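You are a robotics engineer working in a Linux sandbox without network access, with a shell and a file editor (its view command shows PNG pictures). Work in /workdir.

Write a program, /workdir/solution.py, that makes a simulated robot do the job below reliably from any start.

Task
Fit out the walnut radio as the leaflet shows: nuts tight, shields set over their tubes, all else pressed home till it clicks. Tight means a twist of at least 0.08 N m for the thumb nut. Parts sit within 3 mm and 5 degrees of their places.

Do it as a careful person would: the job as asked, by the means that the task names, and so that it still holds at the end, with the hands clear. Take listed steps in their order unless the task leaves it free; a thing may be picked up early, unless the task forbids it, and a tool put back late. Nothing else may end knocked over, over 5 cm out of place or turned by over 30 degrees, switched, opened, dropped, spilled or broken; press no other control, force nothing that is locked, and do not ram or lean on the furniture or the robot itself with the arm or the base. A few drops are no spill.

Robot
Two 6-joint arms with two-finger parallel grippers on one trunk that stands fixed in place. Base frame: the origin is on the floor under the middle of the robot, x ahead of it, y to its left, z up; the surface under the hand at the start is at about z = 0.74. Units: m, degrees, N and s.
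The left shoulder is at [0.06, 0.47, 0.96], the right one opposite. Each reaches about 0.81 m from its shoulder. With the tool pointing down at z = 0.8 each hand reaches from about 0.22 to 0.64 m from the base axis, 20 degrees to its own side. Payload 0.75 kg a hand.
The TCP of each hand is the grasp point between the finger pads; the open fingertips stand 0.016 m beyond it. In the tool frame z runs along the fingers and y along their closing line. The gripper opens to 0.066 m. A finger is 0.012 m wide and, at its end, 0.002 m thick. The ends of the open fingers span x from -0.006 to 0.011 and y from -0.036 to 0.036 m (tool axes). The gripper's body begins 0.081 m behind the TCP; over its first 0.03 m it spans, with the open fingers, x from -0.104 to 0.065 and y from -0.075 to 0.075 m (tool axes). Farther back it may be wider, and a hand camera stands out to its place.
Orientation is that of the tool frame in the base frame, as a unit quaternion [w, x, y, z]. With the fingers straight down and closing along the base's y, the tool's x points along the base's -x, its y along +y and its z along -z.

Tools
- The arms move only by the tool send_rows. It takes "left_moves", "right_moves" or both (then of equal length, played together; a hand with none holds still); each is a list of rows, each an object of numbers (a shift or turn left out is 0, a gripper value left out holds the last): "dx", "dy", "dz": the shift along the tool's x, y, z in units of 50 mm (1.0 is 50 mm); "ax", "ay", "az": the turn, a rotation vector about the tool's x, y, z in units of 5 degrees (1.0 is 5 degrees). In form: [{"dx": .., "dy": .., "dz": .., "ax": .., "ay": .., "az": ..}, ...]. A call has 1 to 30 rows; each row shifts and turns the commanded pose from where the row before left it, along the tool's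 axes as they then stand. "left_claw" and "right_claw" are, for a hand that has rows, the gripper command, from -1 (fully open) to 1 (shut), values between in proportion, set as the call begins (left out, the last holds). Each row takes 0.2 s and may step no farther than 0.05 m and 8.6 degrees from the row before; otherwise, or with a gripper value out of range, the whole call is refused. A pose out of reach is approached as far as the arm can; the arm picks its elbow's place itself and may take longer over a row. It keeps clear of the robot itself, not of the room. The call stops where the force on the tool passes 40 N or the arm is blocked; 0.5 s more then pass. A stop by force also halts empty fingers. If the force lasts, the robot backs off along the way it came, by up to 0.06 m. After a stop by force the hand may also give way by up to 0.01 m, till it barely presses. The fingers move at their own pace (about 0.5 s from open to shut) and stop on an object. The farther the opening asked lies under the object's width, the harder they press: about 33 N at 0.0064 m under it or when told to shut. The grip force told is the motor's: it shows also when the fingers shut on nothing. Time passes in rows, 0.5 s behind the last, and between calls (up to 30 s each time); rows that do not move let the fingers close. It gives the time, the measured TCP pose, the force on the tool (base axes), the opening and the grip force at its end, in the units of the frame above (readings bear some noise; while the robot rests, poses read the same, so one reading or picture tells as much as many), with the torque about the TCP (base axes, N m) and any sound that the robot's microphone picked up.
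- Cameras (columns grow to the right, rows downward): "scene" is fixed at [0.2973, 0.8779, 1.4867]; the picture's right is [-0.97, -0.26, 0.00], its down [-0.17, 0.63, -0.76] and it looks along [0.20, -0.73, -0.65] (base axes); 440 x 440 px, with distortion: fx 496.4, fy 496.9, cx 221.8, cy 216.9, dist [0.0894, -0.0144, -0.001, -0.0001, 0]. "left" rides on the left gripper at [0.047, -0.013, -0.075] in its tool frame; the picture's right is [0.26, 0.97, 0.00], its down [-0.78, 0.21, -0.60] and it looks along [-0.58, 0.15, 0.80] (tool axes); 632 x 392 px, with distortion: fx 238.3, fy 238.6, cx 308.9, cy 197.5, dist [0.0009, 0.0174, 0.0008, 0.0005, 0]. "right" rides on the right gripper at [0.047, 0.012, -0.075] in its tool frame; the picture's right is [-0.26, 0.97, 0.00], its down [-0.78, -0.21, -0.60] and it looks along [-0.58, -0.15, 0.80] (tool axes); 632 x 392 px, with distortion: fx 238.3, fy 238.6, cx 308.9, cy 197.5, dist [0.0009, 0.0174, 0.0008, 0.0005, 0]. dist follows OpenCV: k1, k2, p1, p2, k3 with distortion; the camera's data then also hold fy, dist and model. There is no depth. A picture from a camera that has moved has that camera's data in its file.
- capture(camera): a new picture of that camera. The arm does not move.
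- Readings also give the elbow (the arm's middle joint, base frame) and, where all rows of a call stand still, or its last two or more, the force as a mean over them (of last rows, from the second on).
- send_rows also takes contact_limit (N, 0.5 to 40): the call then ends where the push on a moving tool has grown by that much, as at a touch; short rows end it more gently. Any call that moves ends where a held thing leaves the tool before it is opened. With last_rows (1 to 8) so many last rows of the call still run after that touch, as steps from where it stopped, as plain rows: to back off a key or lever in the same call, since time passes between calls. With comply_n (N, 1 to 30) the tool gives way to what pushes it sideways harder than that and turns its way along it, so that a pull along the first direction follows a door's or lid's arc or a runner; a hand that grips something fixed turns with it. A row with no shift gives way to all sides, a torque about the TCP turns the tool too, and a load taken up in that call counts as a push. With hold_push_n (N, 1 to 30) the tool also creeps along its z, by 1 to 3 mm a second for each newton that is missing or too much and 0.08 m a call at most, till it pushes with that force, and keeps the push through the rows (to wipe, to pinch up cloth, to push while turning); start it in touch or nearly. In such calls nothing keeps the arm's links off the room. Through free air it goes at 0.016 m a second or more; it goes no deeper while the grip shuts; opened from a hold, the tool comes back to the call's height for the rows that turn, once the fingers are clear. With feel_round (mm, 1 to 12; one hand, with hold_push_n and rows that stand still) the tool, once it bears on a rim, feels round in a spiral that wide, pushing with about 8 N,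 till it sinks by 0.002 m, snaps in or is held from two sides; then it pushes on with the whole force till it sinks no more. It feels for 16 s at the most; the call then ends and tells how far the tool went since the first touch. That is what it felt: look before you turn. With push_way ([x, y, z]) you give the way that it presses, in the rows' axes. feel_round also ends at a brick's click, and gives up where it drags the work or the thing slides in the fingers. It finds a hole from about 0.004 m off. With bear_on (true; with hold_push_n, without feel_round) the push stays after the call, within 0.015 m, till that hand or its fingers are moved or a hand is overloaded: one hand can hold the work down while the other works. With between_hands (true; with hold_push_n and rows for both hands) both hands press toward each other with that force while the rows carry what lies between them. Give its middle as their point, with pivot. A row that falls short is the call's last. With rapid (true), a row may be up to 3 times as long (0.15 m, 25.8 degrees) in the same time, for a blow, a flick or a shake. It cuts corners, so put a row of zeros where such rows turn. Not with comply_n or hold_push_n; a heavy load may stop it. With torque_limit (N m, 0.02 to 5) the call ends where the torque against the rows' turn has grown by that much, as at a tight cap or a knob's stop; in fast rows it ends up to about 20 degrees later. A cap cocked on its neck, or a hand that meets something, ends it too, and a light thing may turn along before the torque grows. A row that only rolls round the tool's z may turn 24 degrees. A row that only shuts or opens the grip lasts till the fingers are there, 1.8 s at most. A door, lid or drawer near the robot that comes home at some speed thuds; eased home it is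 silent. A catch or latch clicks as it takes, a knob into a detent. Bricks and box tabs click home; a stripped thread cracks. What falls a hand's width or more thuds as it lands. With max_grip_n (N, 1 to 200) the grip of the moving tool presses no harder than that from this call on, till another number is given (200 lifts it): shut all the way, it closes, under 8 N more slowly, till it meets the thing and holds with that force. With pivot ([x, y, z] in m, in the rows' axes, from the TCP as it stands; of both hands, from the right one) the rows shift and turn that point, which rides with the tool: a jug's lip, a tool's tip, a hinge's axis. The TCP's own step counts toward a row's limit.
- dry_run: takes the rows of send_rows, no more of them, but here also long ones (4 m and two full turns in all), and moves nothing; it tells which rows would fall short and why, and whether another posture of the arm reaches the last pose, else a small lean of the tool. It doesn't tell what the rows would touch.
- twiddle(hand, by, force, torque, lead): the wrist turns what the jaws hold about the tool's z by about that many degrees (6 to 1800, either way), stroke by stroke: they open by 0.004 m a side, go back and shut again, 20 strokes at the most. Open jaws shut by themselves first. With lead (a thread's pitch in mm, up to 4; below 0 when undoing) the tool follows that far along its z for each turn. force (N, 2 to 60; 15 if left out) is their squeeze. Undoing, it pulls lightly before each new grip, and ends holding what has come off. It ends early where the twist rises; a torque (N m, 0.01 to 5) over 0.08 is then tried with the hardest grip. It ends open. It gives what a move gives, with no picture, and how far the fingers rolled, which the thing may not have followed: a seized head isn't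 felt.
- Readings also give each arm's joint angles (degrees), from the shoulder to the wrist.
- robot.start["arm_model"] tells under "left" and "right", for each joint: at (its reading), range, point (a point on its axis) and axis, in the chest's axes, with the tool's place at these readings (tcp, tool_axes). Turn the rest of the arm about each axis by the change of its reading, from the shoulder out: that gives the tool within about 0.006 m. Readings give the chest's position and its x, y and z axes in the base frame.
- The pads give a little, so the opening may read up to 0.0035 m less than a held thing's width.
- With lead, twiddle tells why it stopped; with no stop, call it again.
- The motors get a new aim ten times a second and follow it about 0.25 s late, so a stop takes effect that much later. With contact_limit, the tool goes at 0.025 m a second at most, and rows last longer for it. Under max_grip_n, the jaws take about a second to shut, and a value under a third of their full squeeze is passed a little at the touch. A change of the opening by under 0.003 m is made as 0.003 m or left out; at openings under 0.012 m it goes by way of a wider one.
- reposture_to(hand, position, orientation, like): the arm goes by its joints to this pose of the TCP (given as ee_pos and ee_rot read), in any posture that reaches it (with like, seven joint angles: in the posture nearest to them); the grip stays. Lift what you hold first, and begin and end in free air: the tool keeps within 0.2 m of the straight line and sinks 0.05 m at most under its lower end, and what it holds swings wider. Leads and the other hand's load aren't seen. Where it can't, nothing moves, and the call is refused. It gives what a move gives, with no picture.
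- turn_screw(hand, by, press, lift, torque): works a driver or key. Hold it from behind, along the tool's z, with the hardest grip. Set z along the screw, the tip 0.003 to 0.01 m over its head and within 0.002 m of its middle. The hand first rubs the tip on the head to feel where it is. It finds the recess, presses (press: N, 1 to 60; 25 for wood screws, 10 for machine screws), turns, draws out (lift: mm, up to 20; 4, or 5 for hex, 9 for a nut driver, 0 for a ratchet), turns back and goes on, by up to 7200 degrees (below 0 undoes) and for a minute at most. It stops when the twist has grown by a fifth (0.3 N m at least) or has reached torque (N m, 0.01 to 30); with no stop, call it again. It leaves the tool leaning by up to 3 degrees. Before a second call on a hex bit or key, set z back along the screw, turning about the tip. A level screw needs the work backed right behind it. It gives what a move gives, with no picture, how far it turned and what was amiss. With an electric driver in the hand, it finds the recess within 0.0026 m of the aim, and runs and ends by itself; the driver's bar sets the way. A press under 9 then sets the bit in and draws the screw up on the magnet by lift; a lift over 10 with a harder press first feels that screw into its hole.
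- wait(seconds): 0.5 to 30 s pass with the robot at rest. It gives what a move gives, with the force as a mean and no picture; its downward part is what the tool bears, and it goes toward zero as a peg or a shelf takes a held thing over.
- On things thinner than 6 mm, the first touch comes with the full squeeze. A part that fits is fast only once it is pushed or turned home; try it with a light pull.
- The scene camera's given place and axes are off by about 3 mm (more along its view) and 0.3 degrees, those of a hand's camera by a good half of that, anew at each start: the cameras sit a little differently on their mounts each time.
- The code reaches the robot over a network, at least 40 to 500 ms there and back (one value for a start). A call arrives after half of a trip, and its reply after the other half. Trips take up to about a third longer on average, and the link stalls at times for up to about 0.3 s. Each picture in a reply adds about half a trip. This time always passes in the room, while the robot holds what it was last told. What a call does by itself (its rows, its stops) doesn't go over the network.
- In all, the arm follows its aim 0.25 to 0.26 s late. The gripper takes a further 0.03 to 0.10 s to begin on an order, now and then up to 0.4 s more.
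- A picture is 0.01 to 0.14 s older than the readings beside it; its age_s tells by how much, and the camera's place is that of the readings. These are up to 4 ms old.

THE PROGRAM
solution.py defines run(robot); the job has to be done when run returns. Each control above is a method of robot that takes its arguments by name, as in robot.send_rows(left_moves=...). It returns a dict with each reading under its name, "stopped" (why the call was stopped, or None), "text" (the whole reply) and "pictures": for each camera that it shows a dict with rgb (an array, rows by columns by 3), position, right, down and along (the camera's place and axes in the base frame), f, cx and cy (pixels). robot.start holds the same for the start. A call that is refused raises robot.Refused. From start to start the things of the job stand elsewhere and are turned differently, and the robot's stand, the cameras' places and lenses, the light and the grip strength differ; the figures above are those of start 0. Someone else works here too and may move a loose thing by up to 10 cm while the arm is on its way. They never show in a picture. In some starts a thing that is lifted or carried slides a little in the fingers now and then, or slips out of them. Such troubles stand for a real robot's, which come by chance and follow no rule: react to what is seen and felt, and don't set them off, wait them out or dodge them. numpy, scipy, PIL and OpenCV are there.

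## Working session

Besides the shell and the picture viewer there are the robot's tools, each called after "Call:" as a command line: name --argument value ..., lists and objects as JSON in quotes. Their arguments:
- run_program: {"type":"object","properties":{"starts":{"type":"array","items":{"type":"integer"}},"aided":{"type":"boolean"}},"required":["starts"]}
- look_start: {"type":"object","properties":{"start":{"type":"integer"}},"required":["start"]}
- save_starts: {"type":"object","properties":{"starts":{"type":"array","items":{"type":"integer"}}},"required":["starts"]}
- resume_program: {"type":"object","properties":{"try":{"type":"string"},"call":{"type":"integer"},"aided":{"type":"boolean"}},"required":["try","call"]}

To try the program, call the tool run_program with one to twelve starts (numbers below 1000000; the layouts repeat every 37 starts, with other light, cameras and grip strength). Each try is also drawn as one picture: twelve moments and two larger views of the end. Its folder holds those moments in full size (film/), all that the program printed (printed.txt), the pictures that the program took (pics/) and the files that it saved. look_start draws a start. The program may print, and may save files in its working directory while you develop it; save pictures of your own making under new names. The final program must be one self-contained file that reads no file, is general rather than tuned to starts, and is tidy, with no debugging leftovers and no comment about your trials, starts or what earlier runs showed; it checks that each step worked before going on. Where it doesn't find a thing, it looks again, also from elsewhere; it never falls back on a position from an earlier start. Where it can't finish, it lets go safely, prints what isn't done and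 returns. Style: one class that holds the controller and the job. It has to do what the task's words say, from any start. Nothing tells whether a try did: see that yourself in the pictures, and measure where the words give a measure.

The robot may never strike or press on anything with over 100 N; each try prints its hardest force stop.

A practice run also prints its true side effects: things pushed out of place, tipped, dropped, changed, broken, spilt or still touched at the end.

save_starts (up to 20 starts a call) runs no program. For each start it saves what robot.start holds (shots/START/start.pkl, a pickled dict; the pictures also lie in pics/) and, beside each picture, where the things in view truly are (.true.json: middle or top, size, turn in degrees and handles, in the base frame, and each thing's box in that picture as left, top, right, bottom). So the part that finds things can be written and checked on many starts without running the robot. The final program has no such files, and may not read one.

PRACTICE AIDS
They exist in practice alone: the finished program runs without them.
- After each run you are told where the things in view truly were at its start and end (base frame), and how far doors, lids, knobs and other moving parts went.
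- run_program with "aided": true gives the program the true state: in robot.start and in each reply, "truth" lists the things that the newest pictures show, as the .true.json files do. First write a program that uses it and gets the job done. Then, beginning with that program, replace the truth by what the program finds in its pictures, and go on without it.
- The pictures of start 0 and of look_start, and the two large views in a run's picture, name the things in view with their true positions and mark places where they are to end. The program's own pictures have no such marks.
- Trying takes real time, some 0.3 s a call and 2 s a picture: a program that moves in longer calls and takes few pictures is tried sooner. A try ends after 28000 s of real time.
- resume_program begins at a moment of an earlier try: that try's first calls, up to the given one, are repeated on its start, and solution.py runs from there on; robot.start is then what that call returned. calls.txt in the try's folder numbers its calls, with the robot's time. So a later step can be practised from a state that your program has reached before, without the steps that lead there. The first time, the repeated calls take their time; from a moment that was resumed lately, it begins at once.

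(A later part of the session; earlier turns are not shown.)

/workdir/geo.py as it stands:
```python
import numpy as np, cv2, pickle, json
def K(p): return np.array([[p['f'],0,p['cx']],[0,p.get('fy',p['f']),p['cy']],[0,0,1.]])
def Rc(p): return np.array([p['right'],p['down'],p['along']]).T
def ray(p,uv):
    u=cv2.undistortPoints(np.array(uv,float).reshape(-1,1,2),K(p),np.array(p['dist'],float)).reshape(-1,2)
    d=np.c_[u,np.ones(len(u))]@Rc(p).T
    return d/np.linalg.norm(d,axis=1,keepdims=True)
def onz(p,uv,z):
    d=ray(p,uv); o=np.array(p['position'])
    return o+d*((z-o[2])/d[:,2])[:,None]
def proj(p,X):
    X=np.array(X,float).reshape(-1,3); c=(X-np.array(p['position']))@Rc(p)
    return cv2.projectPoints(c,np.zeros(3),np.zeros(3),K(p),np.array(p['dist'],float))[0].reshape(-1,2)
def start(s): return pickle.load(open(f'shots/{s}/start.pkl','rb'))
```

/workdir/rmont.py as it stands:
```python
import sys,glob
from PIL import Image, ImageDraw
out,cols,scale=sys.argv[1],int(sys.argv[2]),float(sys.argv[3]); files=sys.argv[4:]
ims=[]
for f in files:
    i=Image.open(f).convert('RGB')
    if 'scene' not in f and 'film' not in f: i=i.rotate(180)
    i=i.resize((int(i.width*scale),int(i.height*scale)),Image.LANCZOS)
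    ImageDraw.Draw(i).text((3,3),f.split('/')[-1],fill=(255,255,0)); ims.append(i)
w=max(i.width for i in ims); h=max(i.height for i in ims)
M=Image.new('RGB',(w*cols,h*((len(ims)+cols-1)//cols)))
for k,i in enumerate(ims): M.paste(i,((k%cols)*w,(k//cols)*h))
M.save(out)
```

View /workdir/v/a.png

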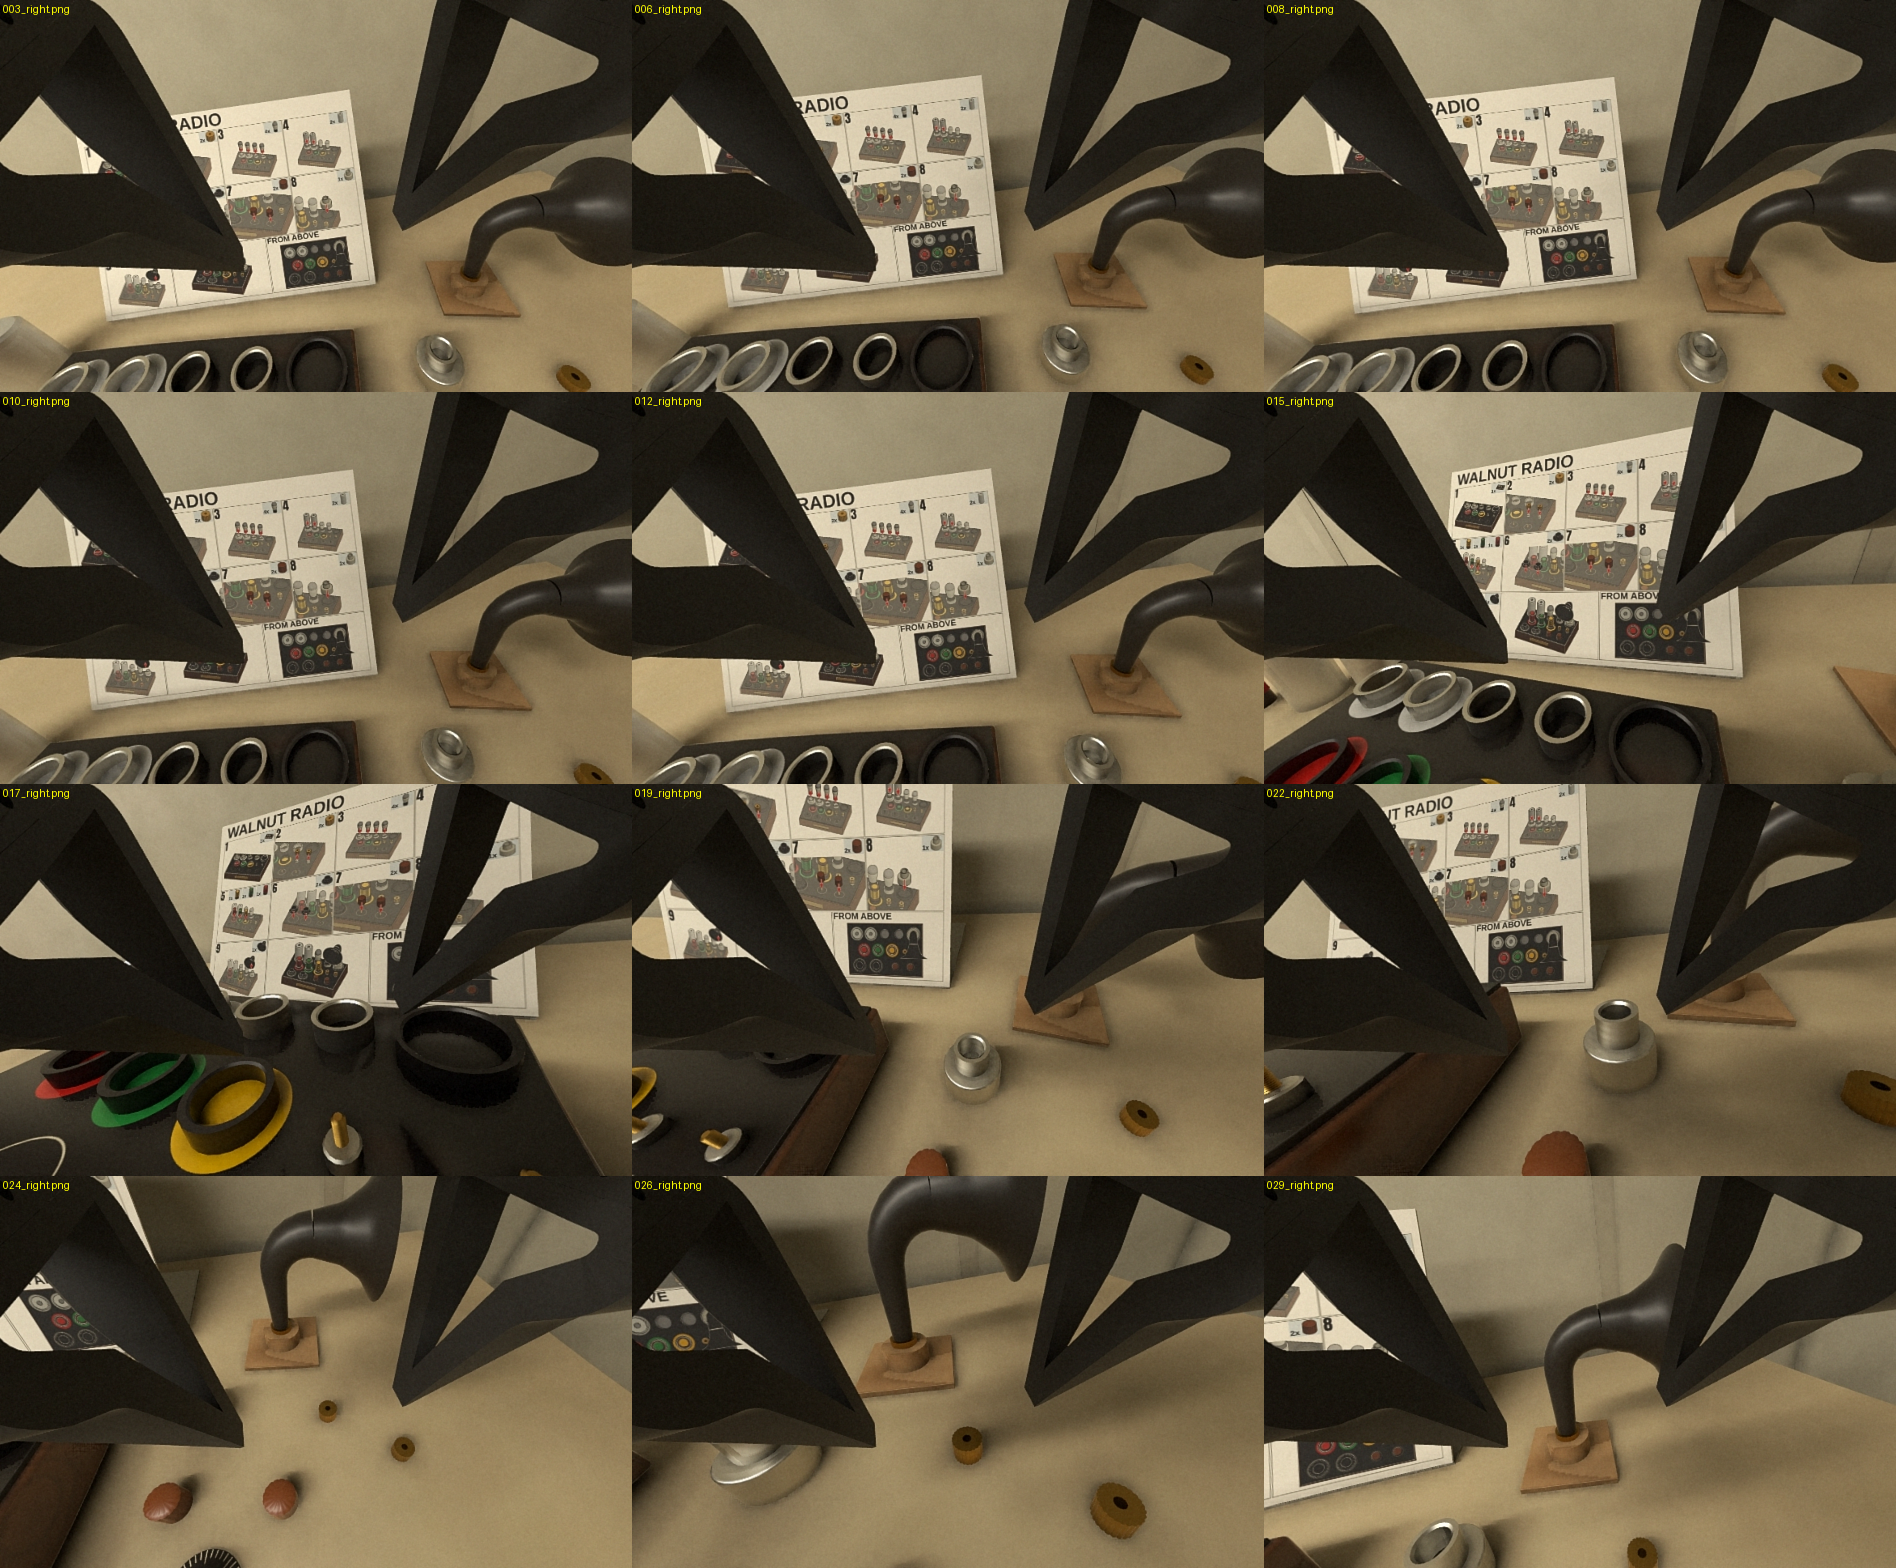

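View /workdir/v/b.png

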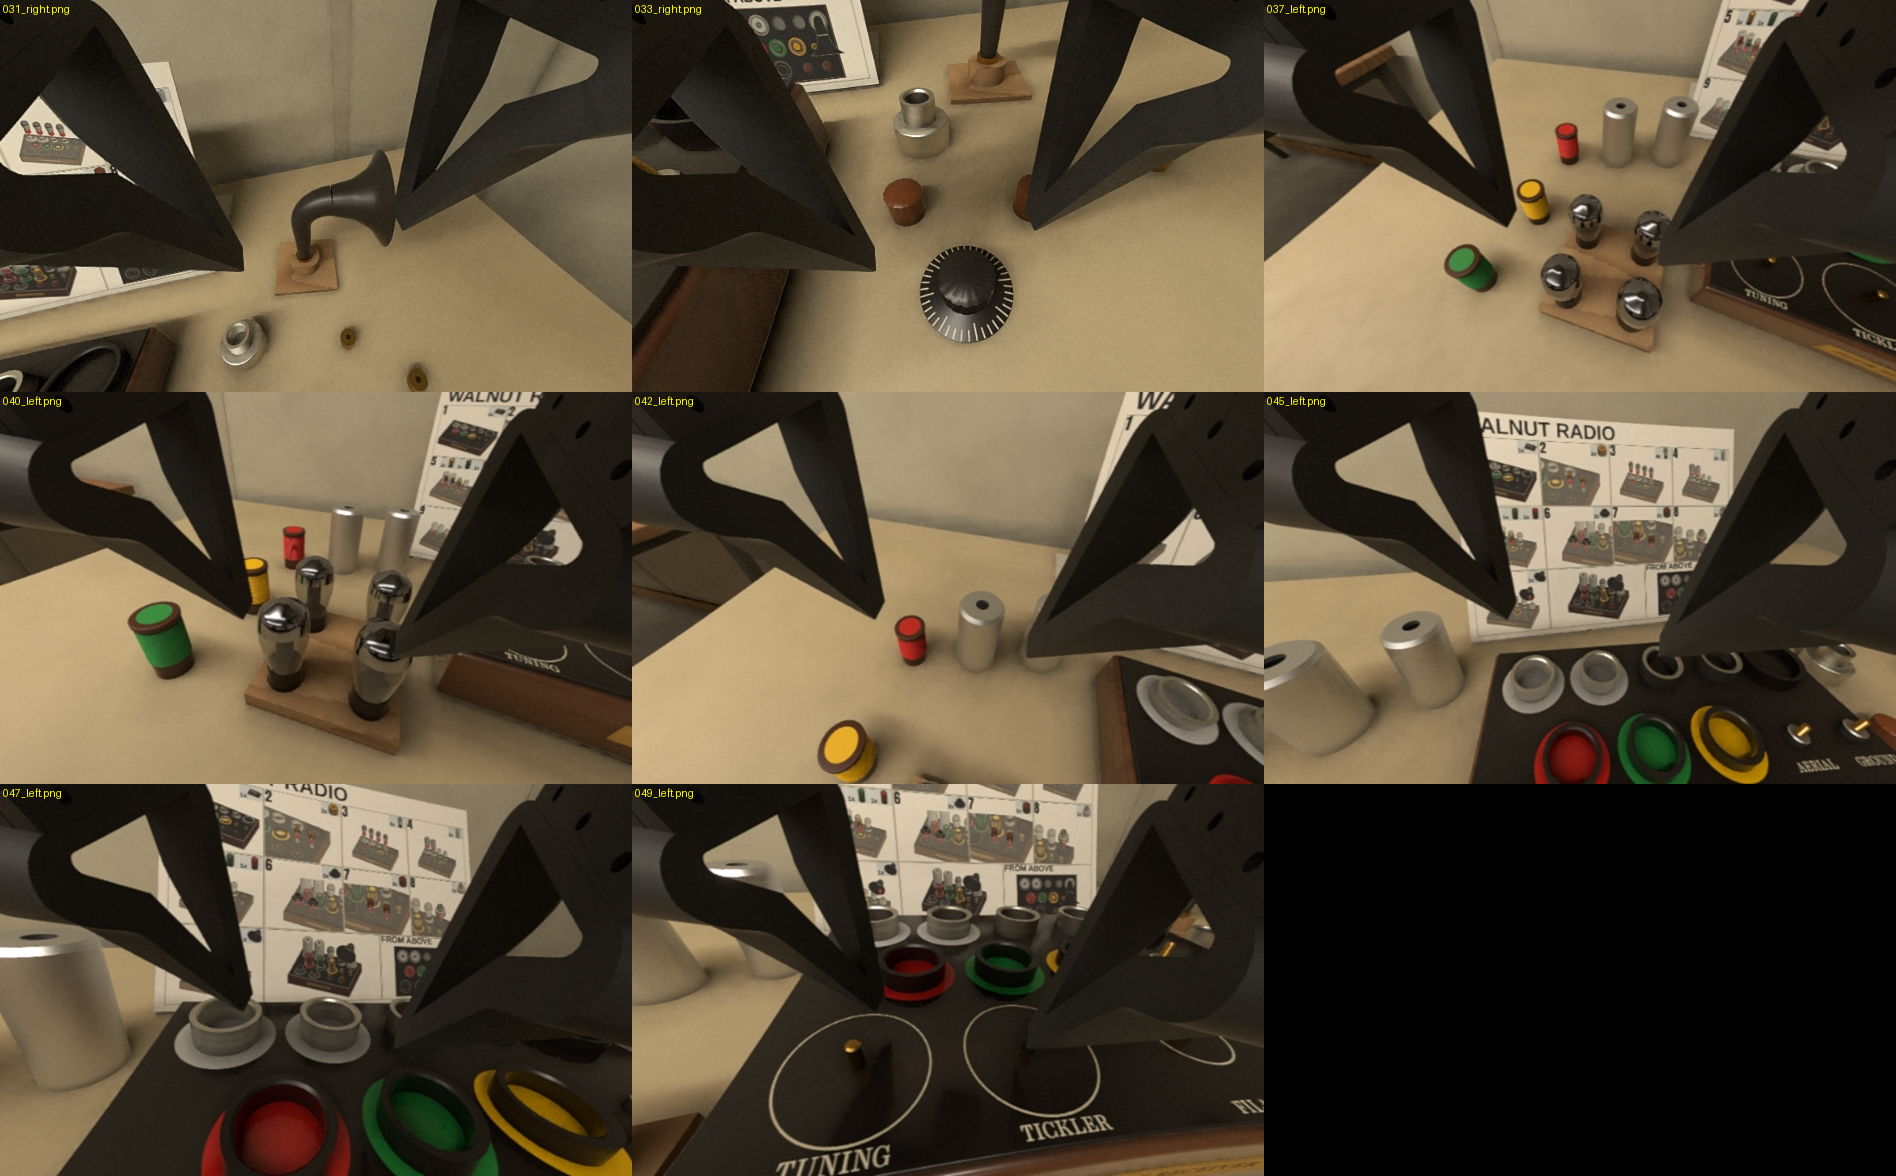

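```bash
cd /workdir; cat > ortho.py <<'E'
from geo import *
def truth(s):
    seen={}
    for c in ['scene','left','right']:
        for t in json.load(open(f'shots/{s}/pics/000_{c}.true.json'))['things']: seen[(t['name'],tuple(t['centre']))]=t
    return list(seen.values())
def radio(s):
    t=[t for t in truth(s) if t['name']=='walnut radio'][0]; return np.array(t['centre'][:2]),np.radians(t['yaw']+90)
def ortho(p,c,a,z,res=0.0005,hx=0.14,hy=0.2):
    X,Y=np.meshgrid(np.arange(hx,-hx,-res),np.arange(hy,-hy,-res),indexing='ij')
    P=np.stack([c[0]+np.cos(a)*X-np.sin(a)*Y,c[1]+np.sin(a)*X+np.cos(a)*Y,0*X+z],-1)
    uv=proj(p,P).reshape(*X.shape,2).astype(np.float32)
    return cv2.remap(p['rgb'],uv[...,0],uv[...,1],cv2.INTER_CUBIC)
if __name__=='__main__':
    for s in range(20): print(s,radio(s)[0],round(np.degrees(radio(s)[1])))
    for z in (0.78,0.785,0.79,0.795,0.80,0.805):
        ims=[ortho(start(s)['pictures']['scene'],*radio(s),z,0.001) for s in (0,1,4,5,7,8,9,10,11,12,13,15,18,16,19)]
        m=np.median(ims,0); g=cv2.GaussianBlur(m.mean(2),(0,0),1)
        print(z,np.abs(cv2.Laplacian(g,cv2.CV_64F))[170:240,60:340].mean())
    ims=[ortho(start(s)['pictures']['scene'],*radio(s),0.79) for s in (1,13,12,19)]
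    cv2.imwrite('v/a.png',np.vstack([np.hstack(ims[:2]),np.hstack(ims[2:])])[...,::-1])
E
python3 ortho.py
```

```text
0 [0.551 0.059] -6
1 [0.492 0.038] 0
2 [0.484 0.036] -3
3 [0.565 0.041] 0
4 [0.501 0.055] 5
5 [0.519 0.043] -4
6 [0.512 0.057] 0
7 [0.478 0.035] 1
8 [0.483 0.037] -4
9 [0.5   0.057] -8
10 [0.547 0.054] 5
11 [0.531 0.036] -2
12 [0.551 0.052] 6
13 [0.537 0.044] 2
14 [ 0.567 -0.048] -4
15 [0.545 0.049] 0
16 [0.54  0.136] 0
17 [0.496 0.05 ] -4
18 [0.551 0.042] 4
19 [0.543 0.063] -5
0.78 0.5608365881230265
0.785 0.5668788455361803
0.79 0.5796981484291351
0.795 0.6460146907233688
0.8 0.5925684258678222
0.805 0.4788134104829774
```

View /workdir/v/a.png

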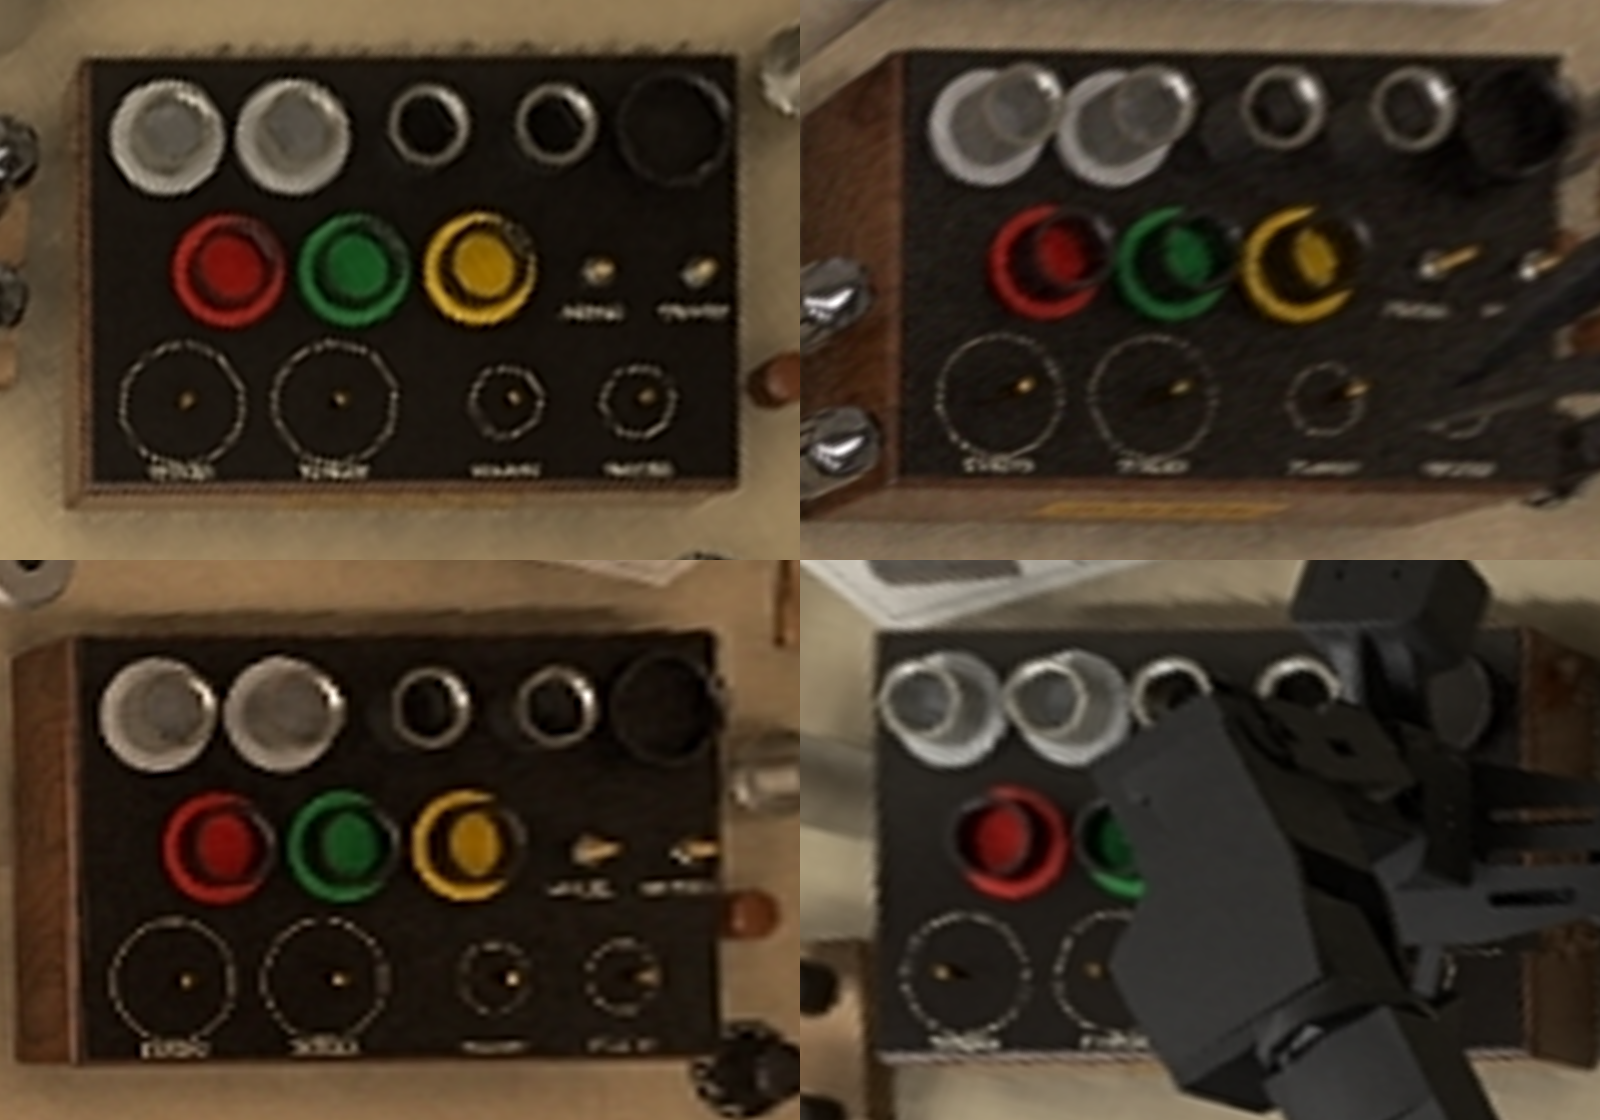

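```bash
cd /workdir; cat > exp/lib1.py <<'E'
import numpy as np, cv2, pickle, time, os
from scipy.spatial.transform import Rotation as Rot
np.set_printoptions(precision=4,suppress=True,linewidth=200)
def q2R(q): return Rot.from_quat([q[1],q[2],q[3],q[0]]).as_matrix()
def rv(v): return Rot.from_rotvec(np.radians(v)).as_matrix()
DOWN=np.diag([-1.,1,-1])
SH={'left':np.array([.06,.47,.96]),'right':np.array([.06,-.47,.96])}
def tool(yaw,tilt,roll=0):
    return rv([0,0,yaw])@rv([0,-tilt,0])@DOWN@rv([0,0,roll])
def stretch(h,p,R): return np.linalg.norm(np.array(p)-0.2*R[:,2]-SH[h])
def azim(h,p): return np.degrees(np.arctan2(p[1]-SH[h][1],p[0]-SH[h][0]))
class B:
    def __init__(s,robot):
        s.r=robot; s.last=robot.start; s.n=0
        s.cmd={h:s.pose(h) for h in('left','right')}
    def pose(s,h): return np.array(s.last[h+'_ee_pos']),q2R(s.last[h+'_ee_rot'])
    def rows(s,a,b,step=0.03,ang=6,n=None):
        p0,R0=a;p1,R1=b
        w=Rot.from_matrix(R0.T@R1).as_rotvec()
        if n is None: n=max(1,int(np.ceil(max(np.linalg.norm(p1-p0)/step,np.degrees(np.linalg.norm(w))/ang))))
        out=[]
        for i in range(n):
            R=R0@Rot.from_rotvec(w*i/n).as_matrix()
            d=R.T@(p1-p0)/n/0.05; a_=np.degrees(w)/n/5
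            out.append(dict(dx=d[0],dy=d[1],dz=d[2],ax=a_[0],ay=a_[1],az=a_[2]))
        return [{k:float(v) for k,v in r.items()} for r in out]
    def go(s,h,p,R=None,claw=None,step=0.03,quiet=False,**kw):
        p=np.array(p,float)
        if R is None: R=s.cmd[h][1]
        if stretch(h,p,R)>0.602: print('SKIP',p,stretch(h,p,R)); return None
        rows=s.rows(s.cmd[h],(p,R),step=step)
        for i in range(0,len(rows),30):
            a={h+'_moves':rows[i:i+30]}
            if claw is not None: a[h+'_claw']=claw
            s.last=s.r.send_rows(**a,**kw)
            if s.last['stopped']: break
        s.cmd[h]=(p,R)
        pp,RR=s.pose(h)
        if s.last['stopped']: s.cmd[h]=(pp,RR)
        if not quiet: print(h[0],p,'err',np.round((pp-p)*1e3,1),np.round(np.degrees(Rot.from_matrix(RR@R.T).as_rotvec()),1),'F',s.last[h+'_ft_force'],'w',s.last[h+'_gripper_width'],'stop',s.last['stopped'])
        return s.last
    def snap(s,cam,name=None):
        r=s.r.capture(camera=cam)
        s.n+=1
        pickle.dump(dict(pic=r['pictures'][cam],cam=cam,state={k:v for k,v in s.last.items() if k not in('pictures','text')},cmd=s.cmd.copy(),truth=r.get('truth')),open((name or 'p%03d'%s.n)+'.pkl','wb'))
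        return r
E
cat exp/lib1.py - > solution.py <<'E'
def run(robot):
    b=B(robot); rng=np.random.default_rng(1)
    t=[t for t in robot.start['truth'] if t['name']=='walnut radio'][0]
    c=np.array(t['centre'])
    park={'left':[0.3,0.45,1.05],'right':[0.3,-0.45,1.05]}
    for h in park: b.go(h,park[h],tool(0,0),claw=-1,quiet=True)
    for h,sg in (('left',1),('right',-1)):
        b.go(h,[0.4,0.15*sg,1.0],tool(0,0),quiet=True)
        n=0
        while n<36:
            p=c+[rng.uniform(-.12,.08),sg*rng.uniform(-.1,.14),0]; p[2]=rng.uniform(0.86,1.0)
            tilt=rng.uniform(-25,35); R=tool(azim(h,p)*rng.uniform(0,1.2)+rng.uniform(-15,15),tilt,0)
            if stretch(h,p,R)>0.595: continue
            if p[0]>c[0]+0.02 and p[2]>0.93 and tilt>15: continue
            b.go(h,p,R,quiet=True); b.snap(h); n+=1
        b.go(h,[0.4,0.15*sg,1.05],tool(0,0),quiet=True)
        b.go(h,park[h],tool(0,0),quiet=True)
    b.snap('scene','s0')
    h='left'
    b.go(h,[c[0]-0.17,c[1]+0.05,0.95],tool(0,0),claw=1)
    b.go(h,[c[0]-0.15,c[1]+0.05,0.78],tool(0,0))
    b.snap(h,'q0')
    for k in range(9):
        b.go(h,b.cmd[h][0]+[0.01,0,0],step=0.003)
    b.snap(h,'q1'); b.snap('scene','s1')
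    b.go(h,b.cmd[h][0]+[-0.06,0,0])
    b.go(h,b.cmd[h][0]+[0,0,0.15])
E
```

```text
(no output)
```

Call:
run_program --starts '[1]' --aided true

```text
start 1: the program ran to its end; ended at 260 s after 169 calls; force stops 1, the hardest at 40 N; side effects: none; picture: runs/005_start1/film.png
truly, at the start (base frame, m): walnut radio middle [0.492, 0.038, 0.78], turned -90.0 degrees; tube shield middle [0.645, 0.237, 0.79], turned -79.0 degrees; tube shield middle [0.647, 0.329, 0.79], turned -114.0 degrees; thumb nut middle [0.584, -0.274, 0.747], turned -112.0 degrees; thumb nut middle [0.614, -0.345, 0.747], turned -61.0 degrees; radio tube middle [0.478, 0.321, 0.791], turned -95.0 degrees; radio tube middle [0.548, 0.316, 0.791], turned -95.0 degrees; radio tube middle [0.473, 0.251, 0.791], turned -95.0 degrees; radio tube middle [0.543, 0.246, 0.791], turned -95.0 degrees; red coil middle [0.694, 0.424, 0.771], turned -78.0 degrees; green coil middle [0.44, 0.41, 0.771], turned -85.0 degrees; yellow coil middle [0.532, 0.484, 0.771], turned -119.0 degrees; tuning dial middle [0.334, -0.133, 0.752], turned -100.0 degrees; tuning dial middle [0.37, -0.268, 0.752], turned -56.0 degrees; small knob middle [0.449, -0.169, 0.752], turned -73.0 degrees; small knob middle [0.524, -0.205, 0.752], turned -118.0 degrees
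truly, at the end (base frame, m): walnut radio middle [0.498, 0.036, 0.78], turned -89.0 degrees; tube shield middle [0.645, 0.237, 0.79], turned -79.0 degrees; tube shield middle [0.647, 0.329, 0.79], turned -114.0 degrees; thumb nut middle [0.584, -0.274, 0.747], turned -112.0 degrees; thumb nut middle [0.614, -0.345, 0.747], turned -61.0 degrees; radio tube middle [0.478, 0.321, 0.791], turned -95.0 degrees; radio tube middle [0.548, 0.316, 0.791], turned -95.0 degrees; radio tube middle [0.473, 0.251, 0.791], turned -95.0 degrees; radio tube middle [0.543, 0.246, 0.791], turned -95.0 degrees; red coil middle [0.694, 0.424, 0.771], turned -78.0 degrees; green coil middle [0.44, 0.41, 0.771], turned -85.0 degrees; yellow coil middle [0.532, 0.484, 0.771], turned -119.0 degrees; tuning dial middle [0.334, -0.133, 0.752], turned -100.0 degrees; tuning dial middle [0.37, -0.268, 0.752], turned -56.0 degrees; small knob middle [0.449, -0.169, 0.752], turned -73.0 degrees; small knob middle [0.524, -0.205, 0.752], turned -118.0 degrees
l [0.322 0.088 0.95 ] err [-0.7  5.8 -6.5] [ 1.1 -0.2 -0.3] F [-2.7, 4.2, -0.9] w 0.0 stop None
l [0.342 0.088 0.78 ] err [ 0.3  4.3 -2.9] [ 0.8 -0.5 -0.1] F [-0.1, 0.6, 1.6] w 0.0 stop None
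l [0.352 0.088 0.78 ] err [-1.2  6.3 -5.3] [ 1.  -0.3 -0.2] F [-4.1, 4.6, 0.9] w 0.0 stop None
l [0.362 0.088 0.78 ] err [-0.9  5.6 -5.5] [ 1.  -0.3 -0.2] F [-3.1, 4.9, 0.9] w 0.0 stop None
l [0.372 0.088 0.78 ] err [-4.9  5.8 -6.2] [ 1.3  0.1 -0.8] F [-9.5, 8.1, 4.0] w 0.0 stop None
l [0.382 0.088 0.78 ] err [-15.1   2.8  -6.4] [ 1.8  0.9 -1.5] F [-16.7, 13.3, 8.6] w 0.0 stop None
l [0.392 0.088 0.78 ] err [-25.3  -1.6  -6.3] [ 2.2  1.6 -1.6] F [-23.7, 17.5, 12.6] w 0.0 stop None
l [0.402 0.088 0.78 ] err [-33.   -6.7  -5.8] [ 2.3  1.9 -1.6] F [-27.8, 18.6, 15.3] w 0.0 stop None
l [0.412 0.088 0.78 ] err [-40.7 -12.9  -4.9] [ 2.3  2.3 -1.7] F [-1.9, 1.9, -0.1] w 0.0 stop stopped in row 4 (left hand): the force on the tool passed its limit at 40 N (the readings are from after the stop); the commanded pose is now the measured one
l [0.3813 0.0751 0.7751] err [-8.7 -0.8  1.5] [0.5 0.6 0.1] F [-11.0, 9.2, 4.4] w 0.0002 stop None
l [0.3913 0.0751 0.7751] err [-18.4  -4.5   1.8] [0.9 1.2 0. ] F [-18.0, 13.2, 7.6] w 0.0009 stop None
l [0.3313 0.0751 0.7751] err [-0.3  2.4 -8.8] [ 0.9  0.6 -0.1] F [4.2, -5.2, -2.9] w 0.0 stop None
l [0.3313 0.0751 0.9251] err [ -2.3   4.1 -12.6] [1.2 0.8 0.1] F [0.0, -0.9, -2.8] w 0.0 stop None
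```

```bash
cd /workdir; F=($(ls runs/005_start1/pics/*.png | tail -n +4)); python3 rmont.py v/a.png 6 0.5 ${F[@]:0:18} ${F[@]:36:18}
```

```text
(no output)
```

View /workdir/v/a.png

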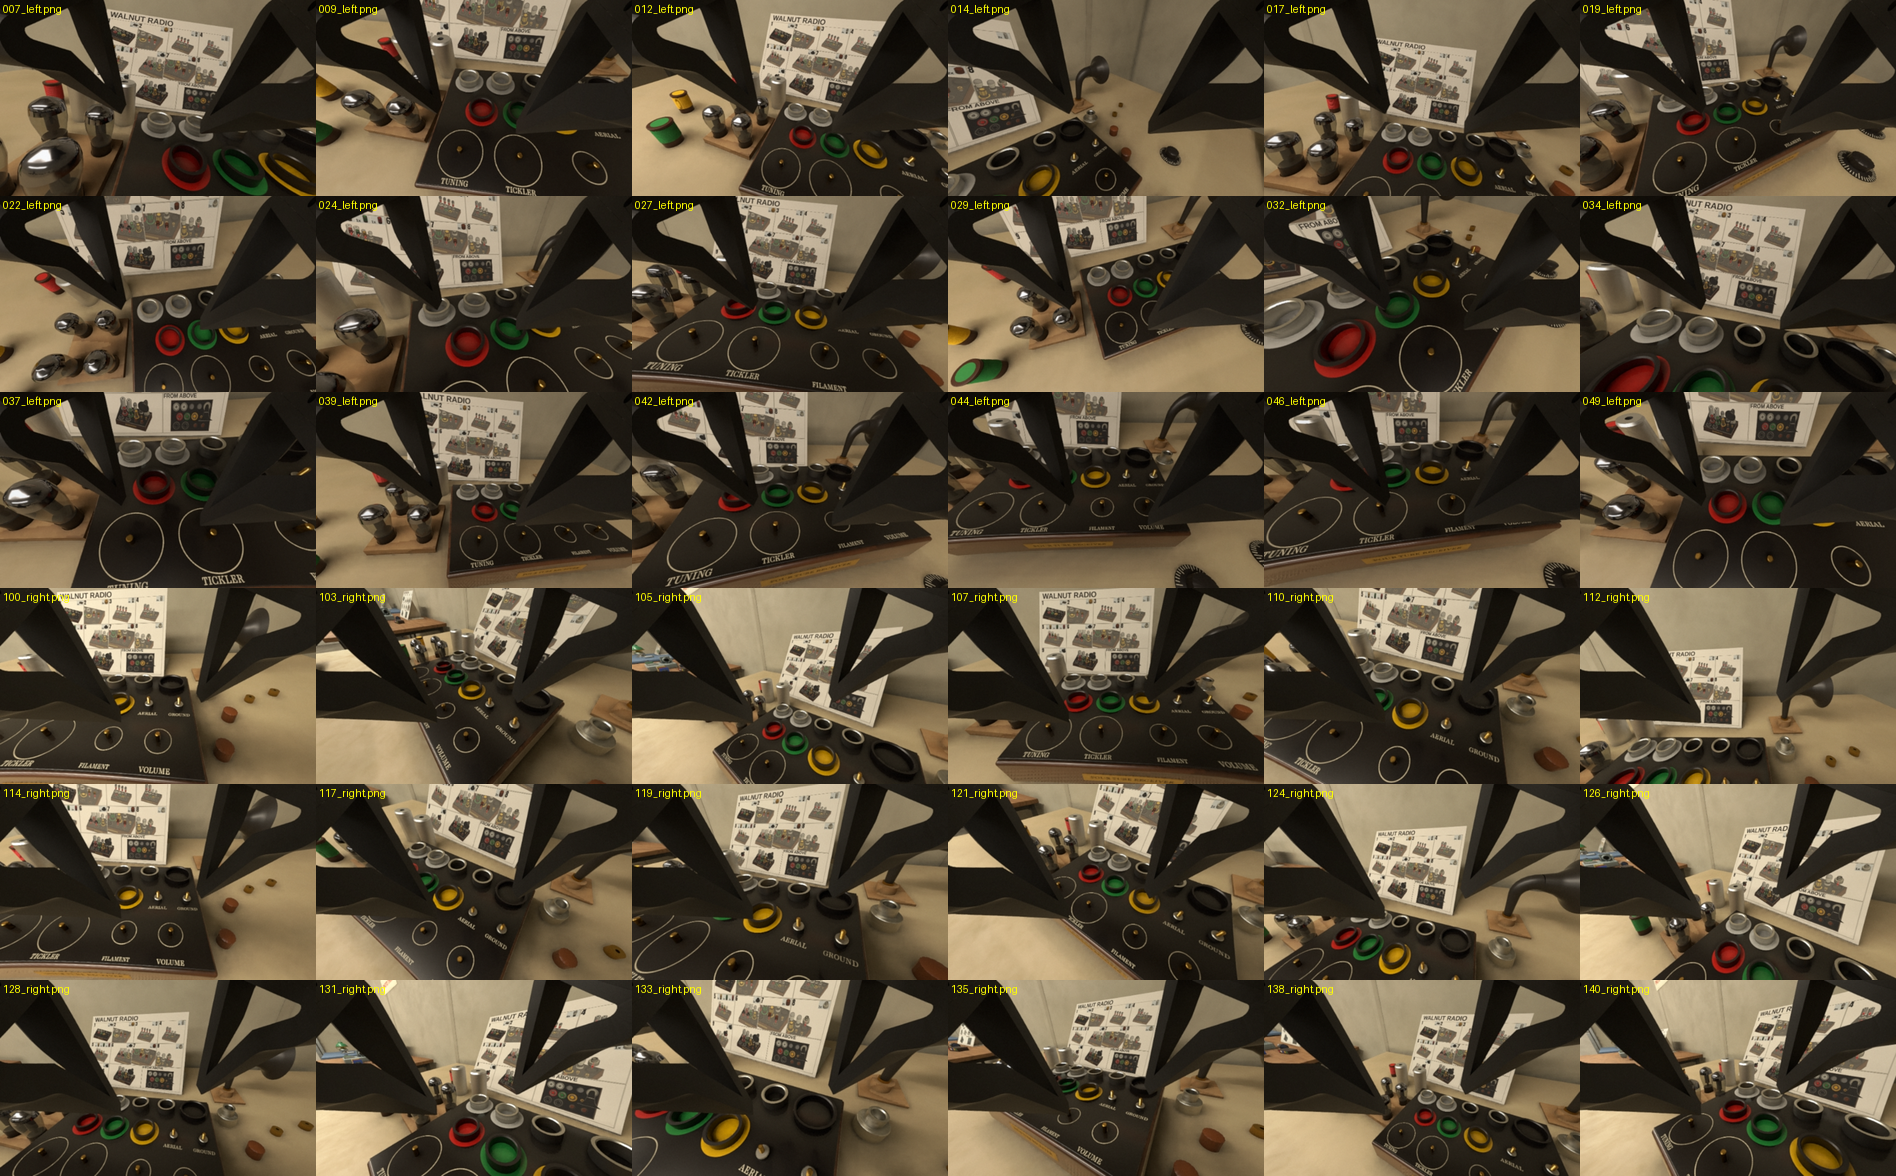

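```bash
cd /workdir; python3 -c "
from PIL import Image
import numpy as np
def g(f,box,s):
    i=Image.open(f).rotate(180).crop(box); a=np.array(i)/255.; i=Image.fromarray((a**0.6*255).astype('uint8'))
    return i.resize((i.width*s,i.height*s),Image.BICUBIC)
a=g('runs/004_start0/pics/017_right.png',(20,190,632,392),3)
b=g('runs/004_start0/pics/047_left.png',(20,190,632,392),3)
c=g('runs/005_start1/pics/133_right.png',(20,190,632,392),3)
M=Image.new('RGB',(a.width,a.height*3)); M.paste(a,(0,0)); M.paste(b,(0,a.height)); M.paste(c,(0,2*a.height)); M.save('v/a.png')"
```

```text
(no output)
```

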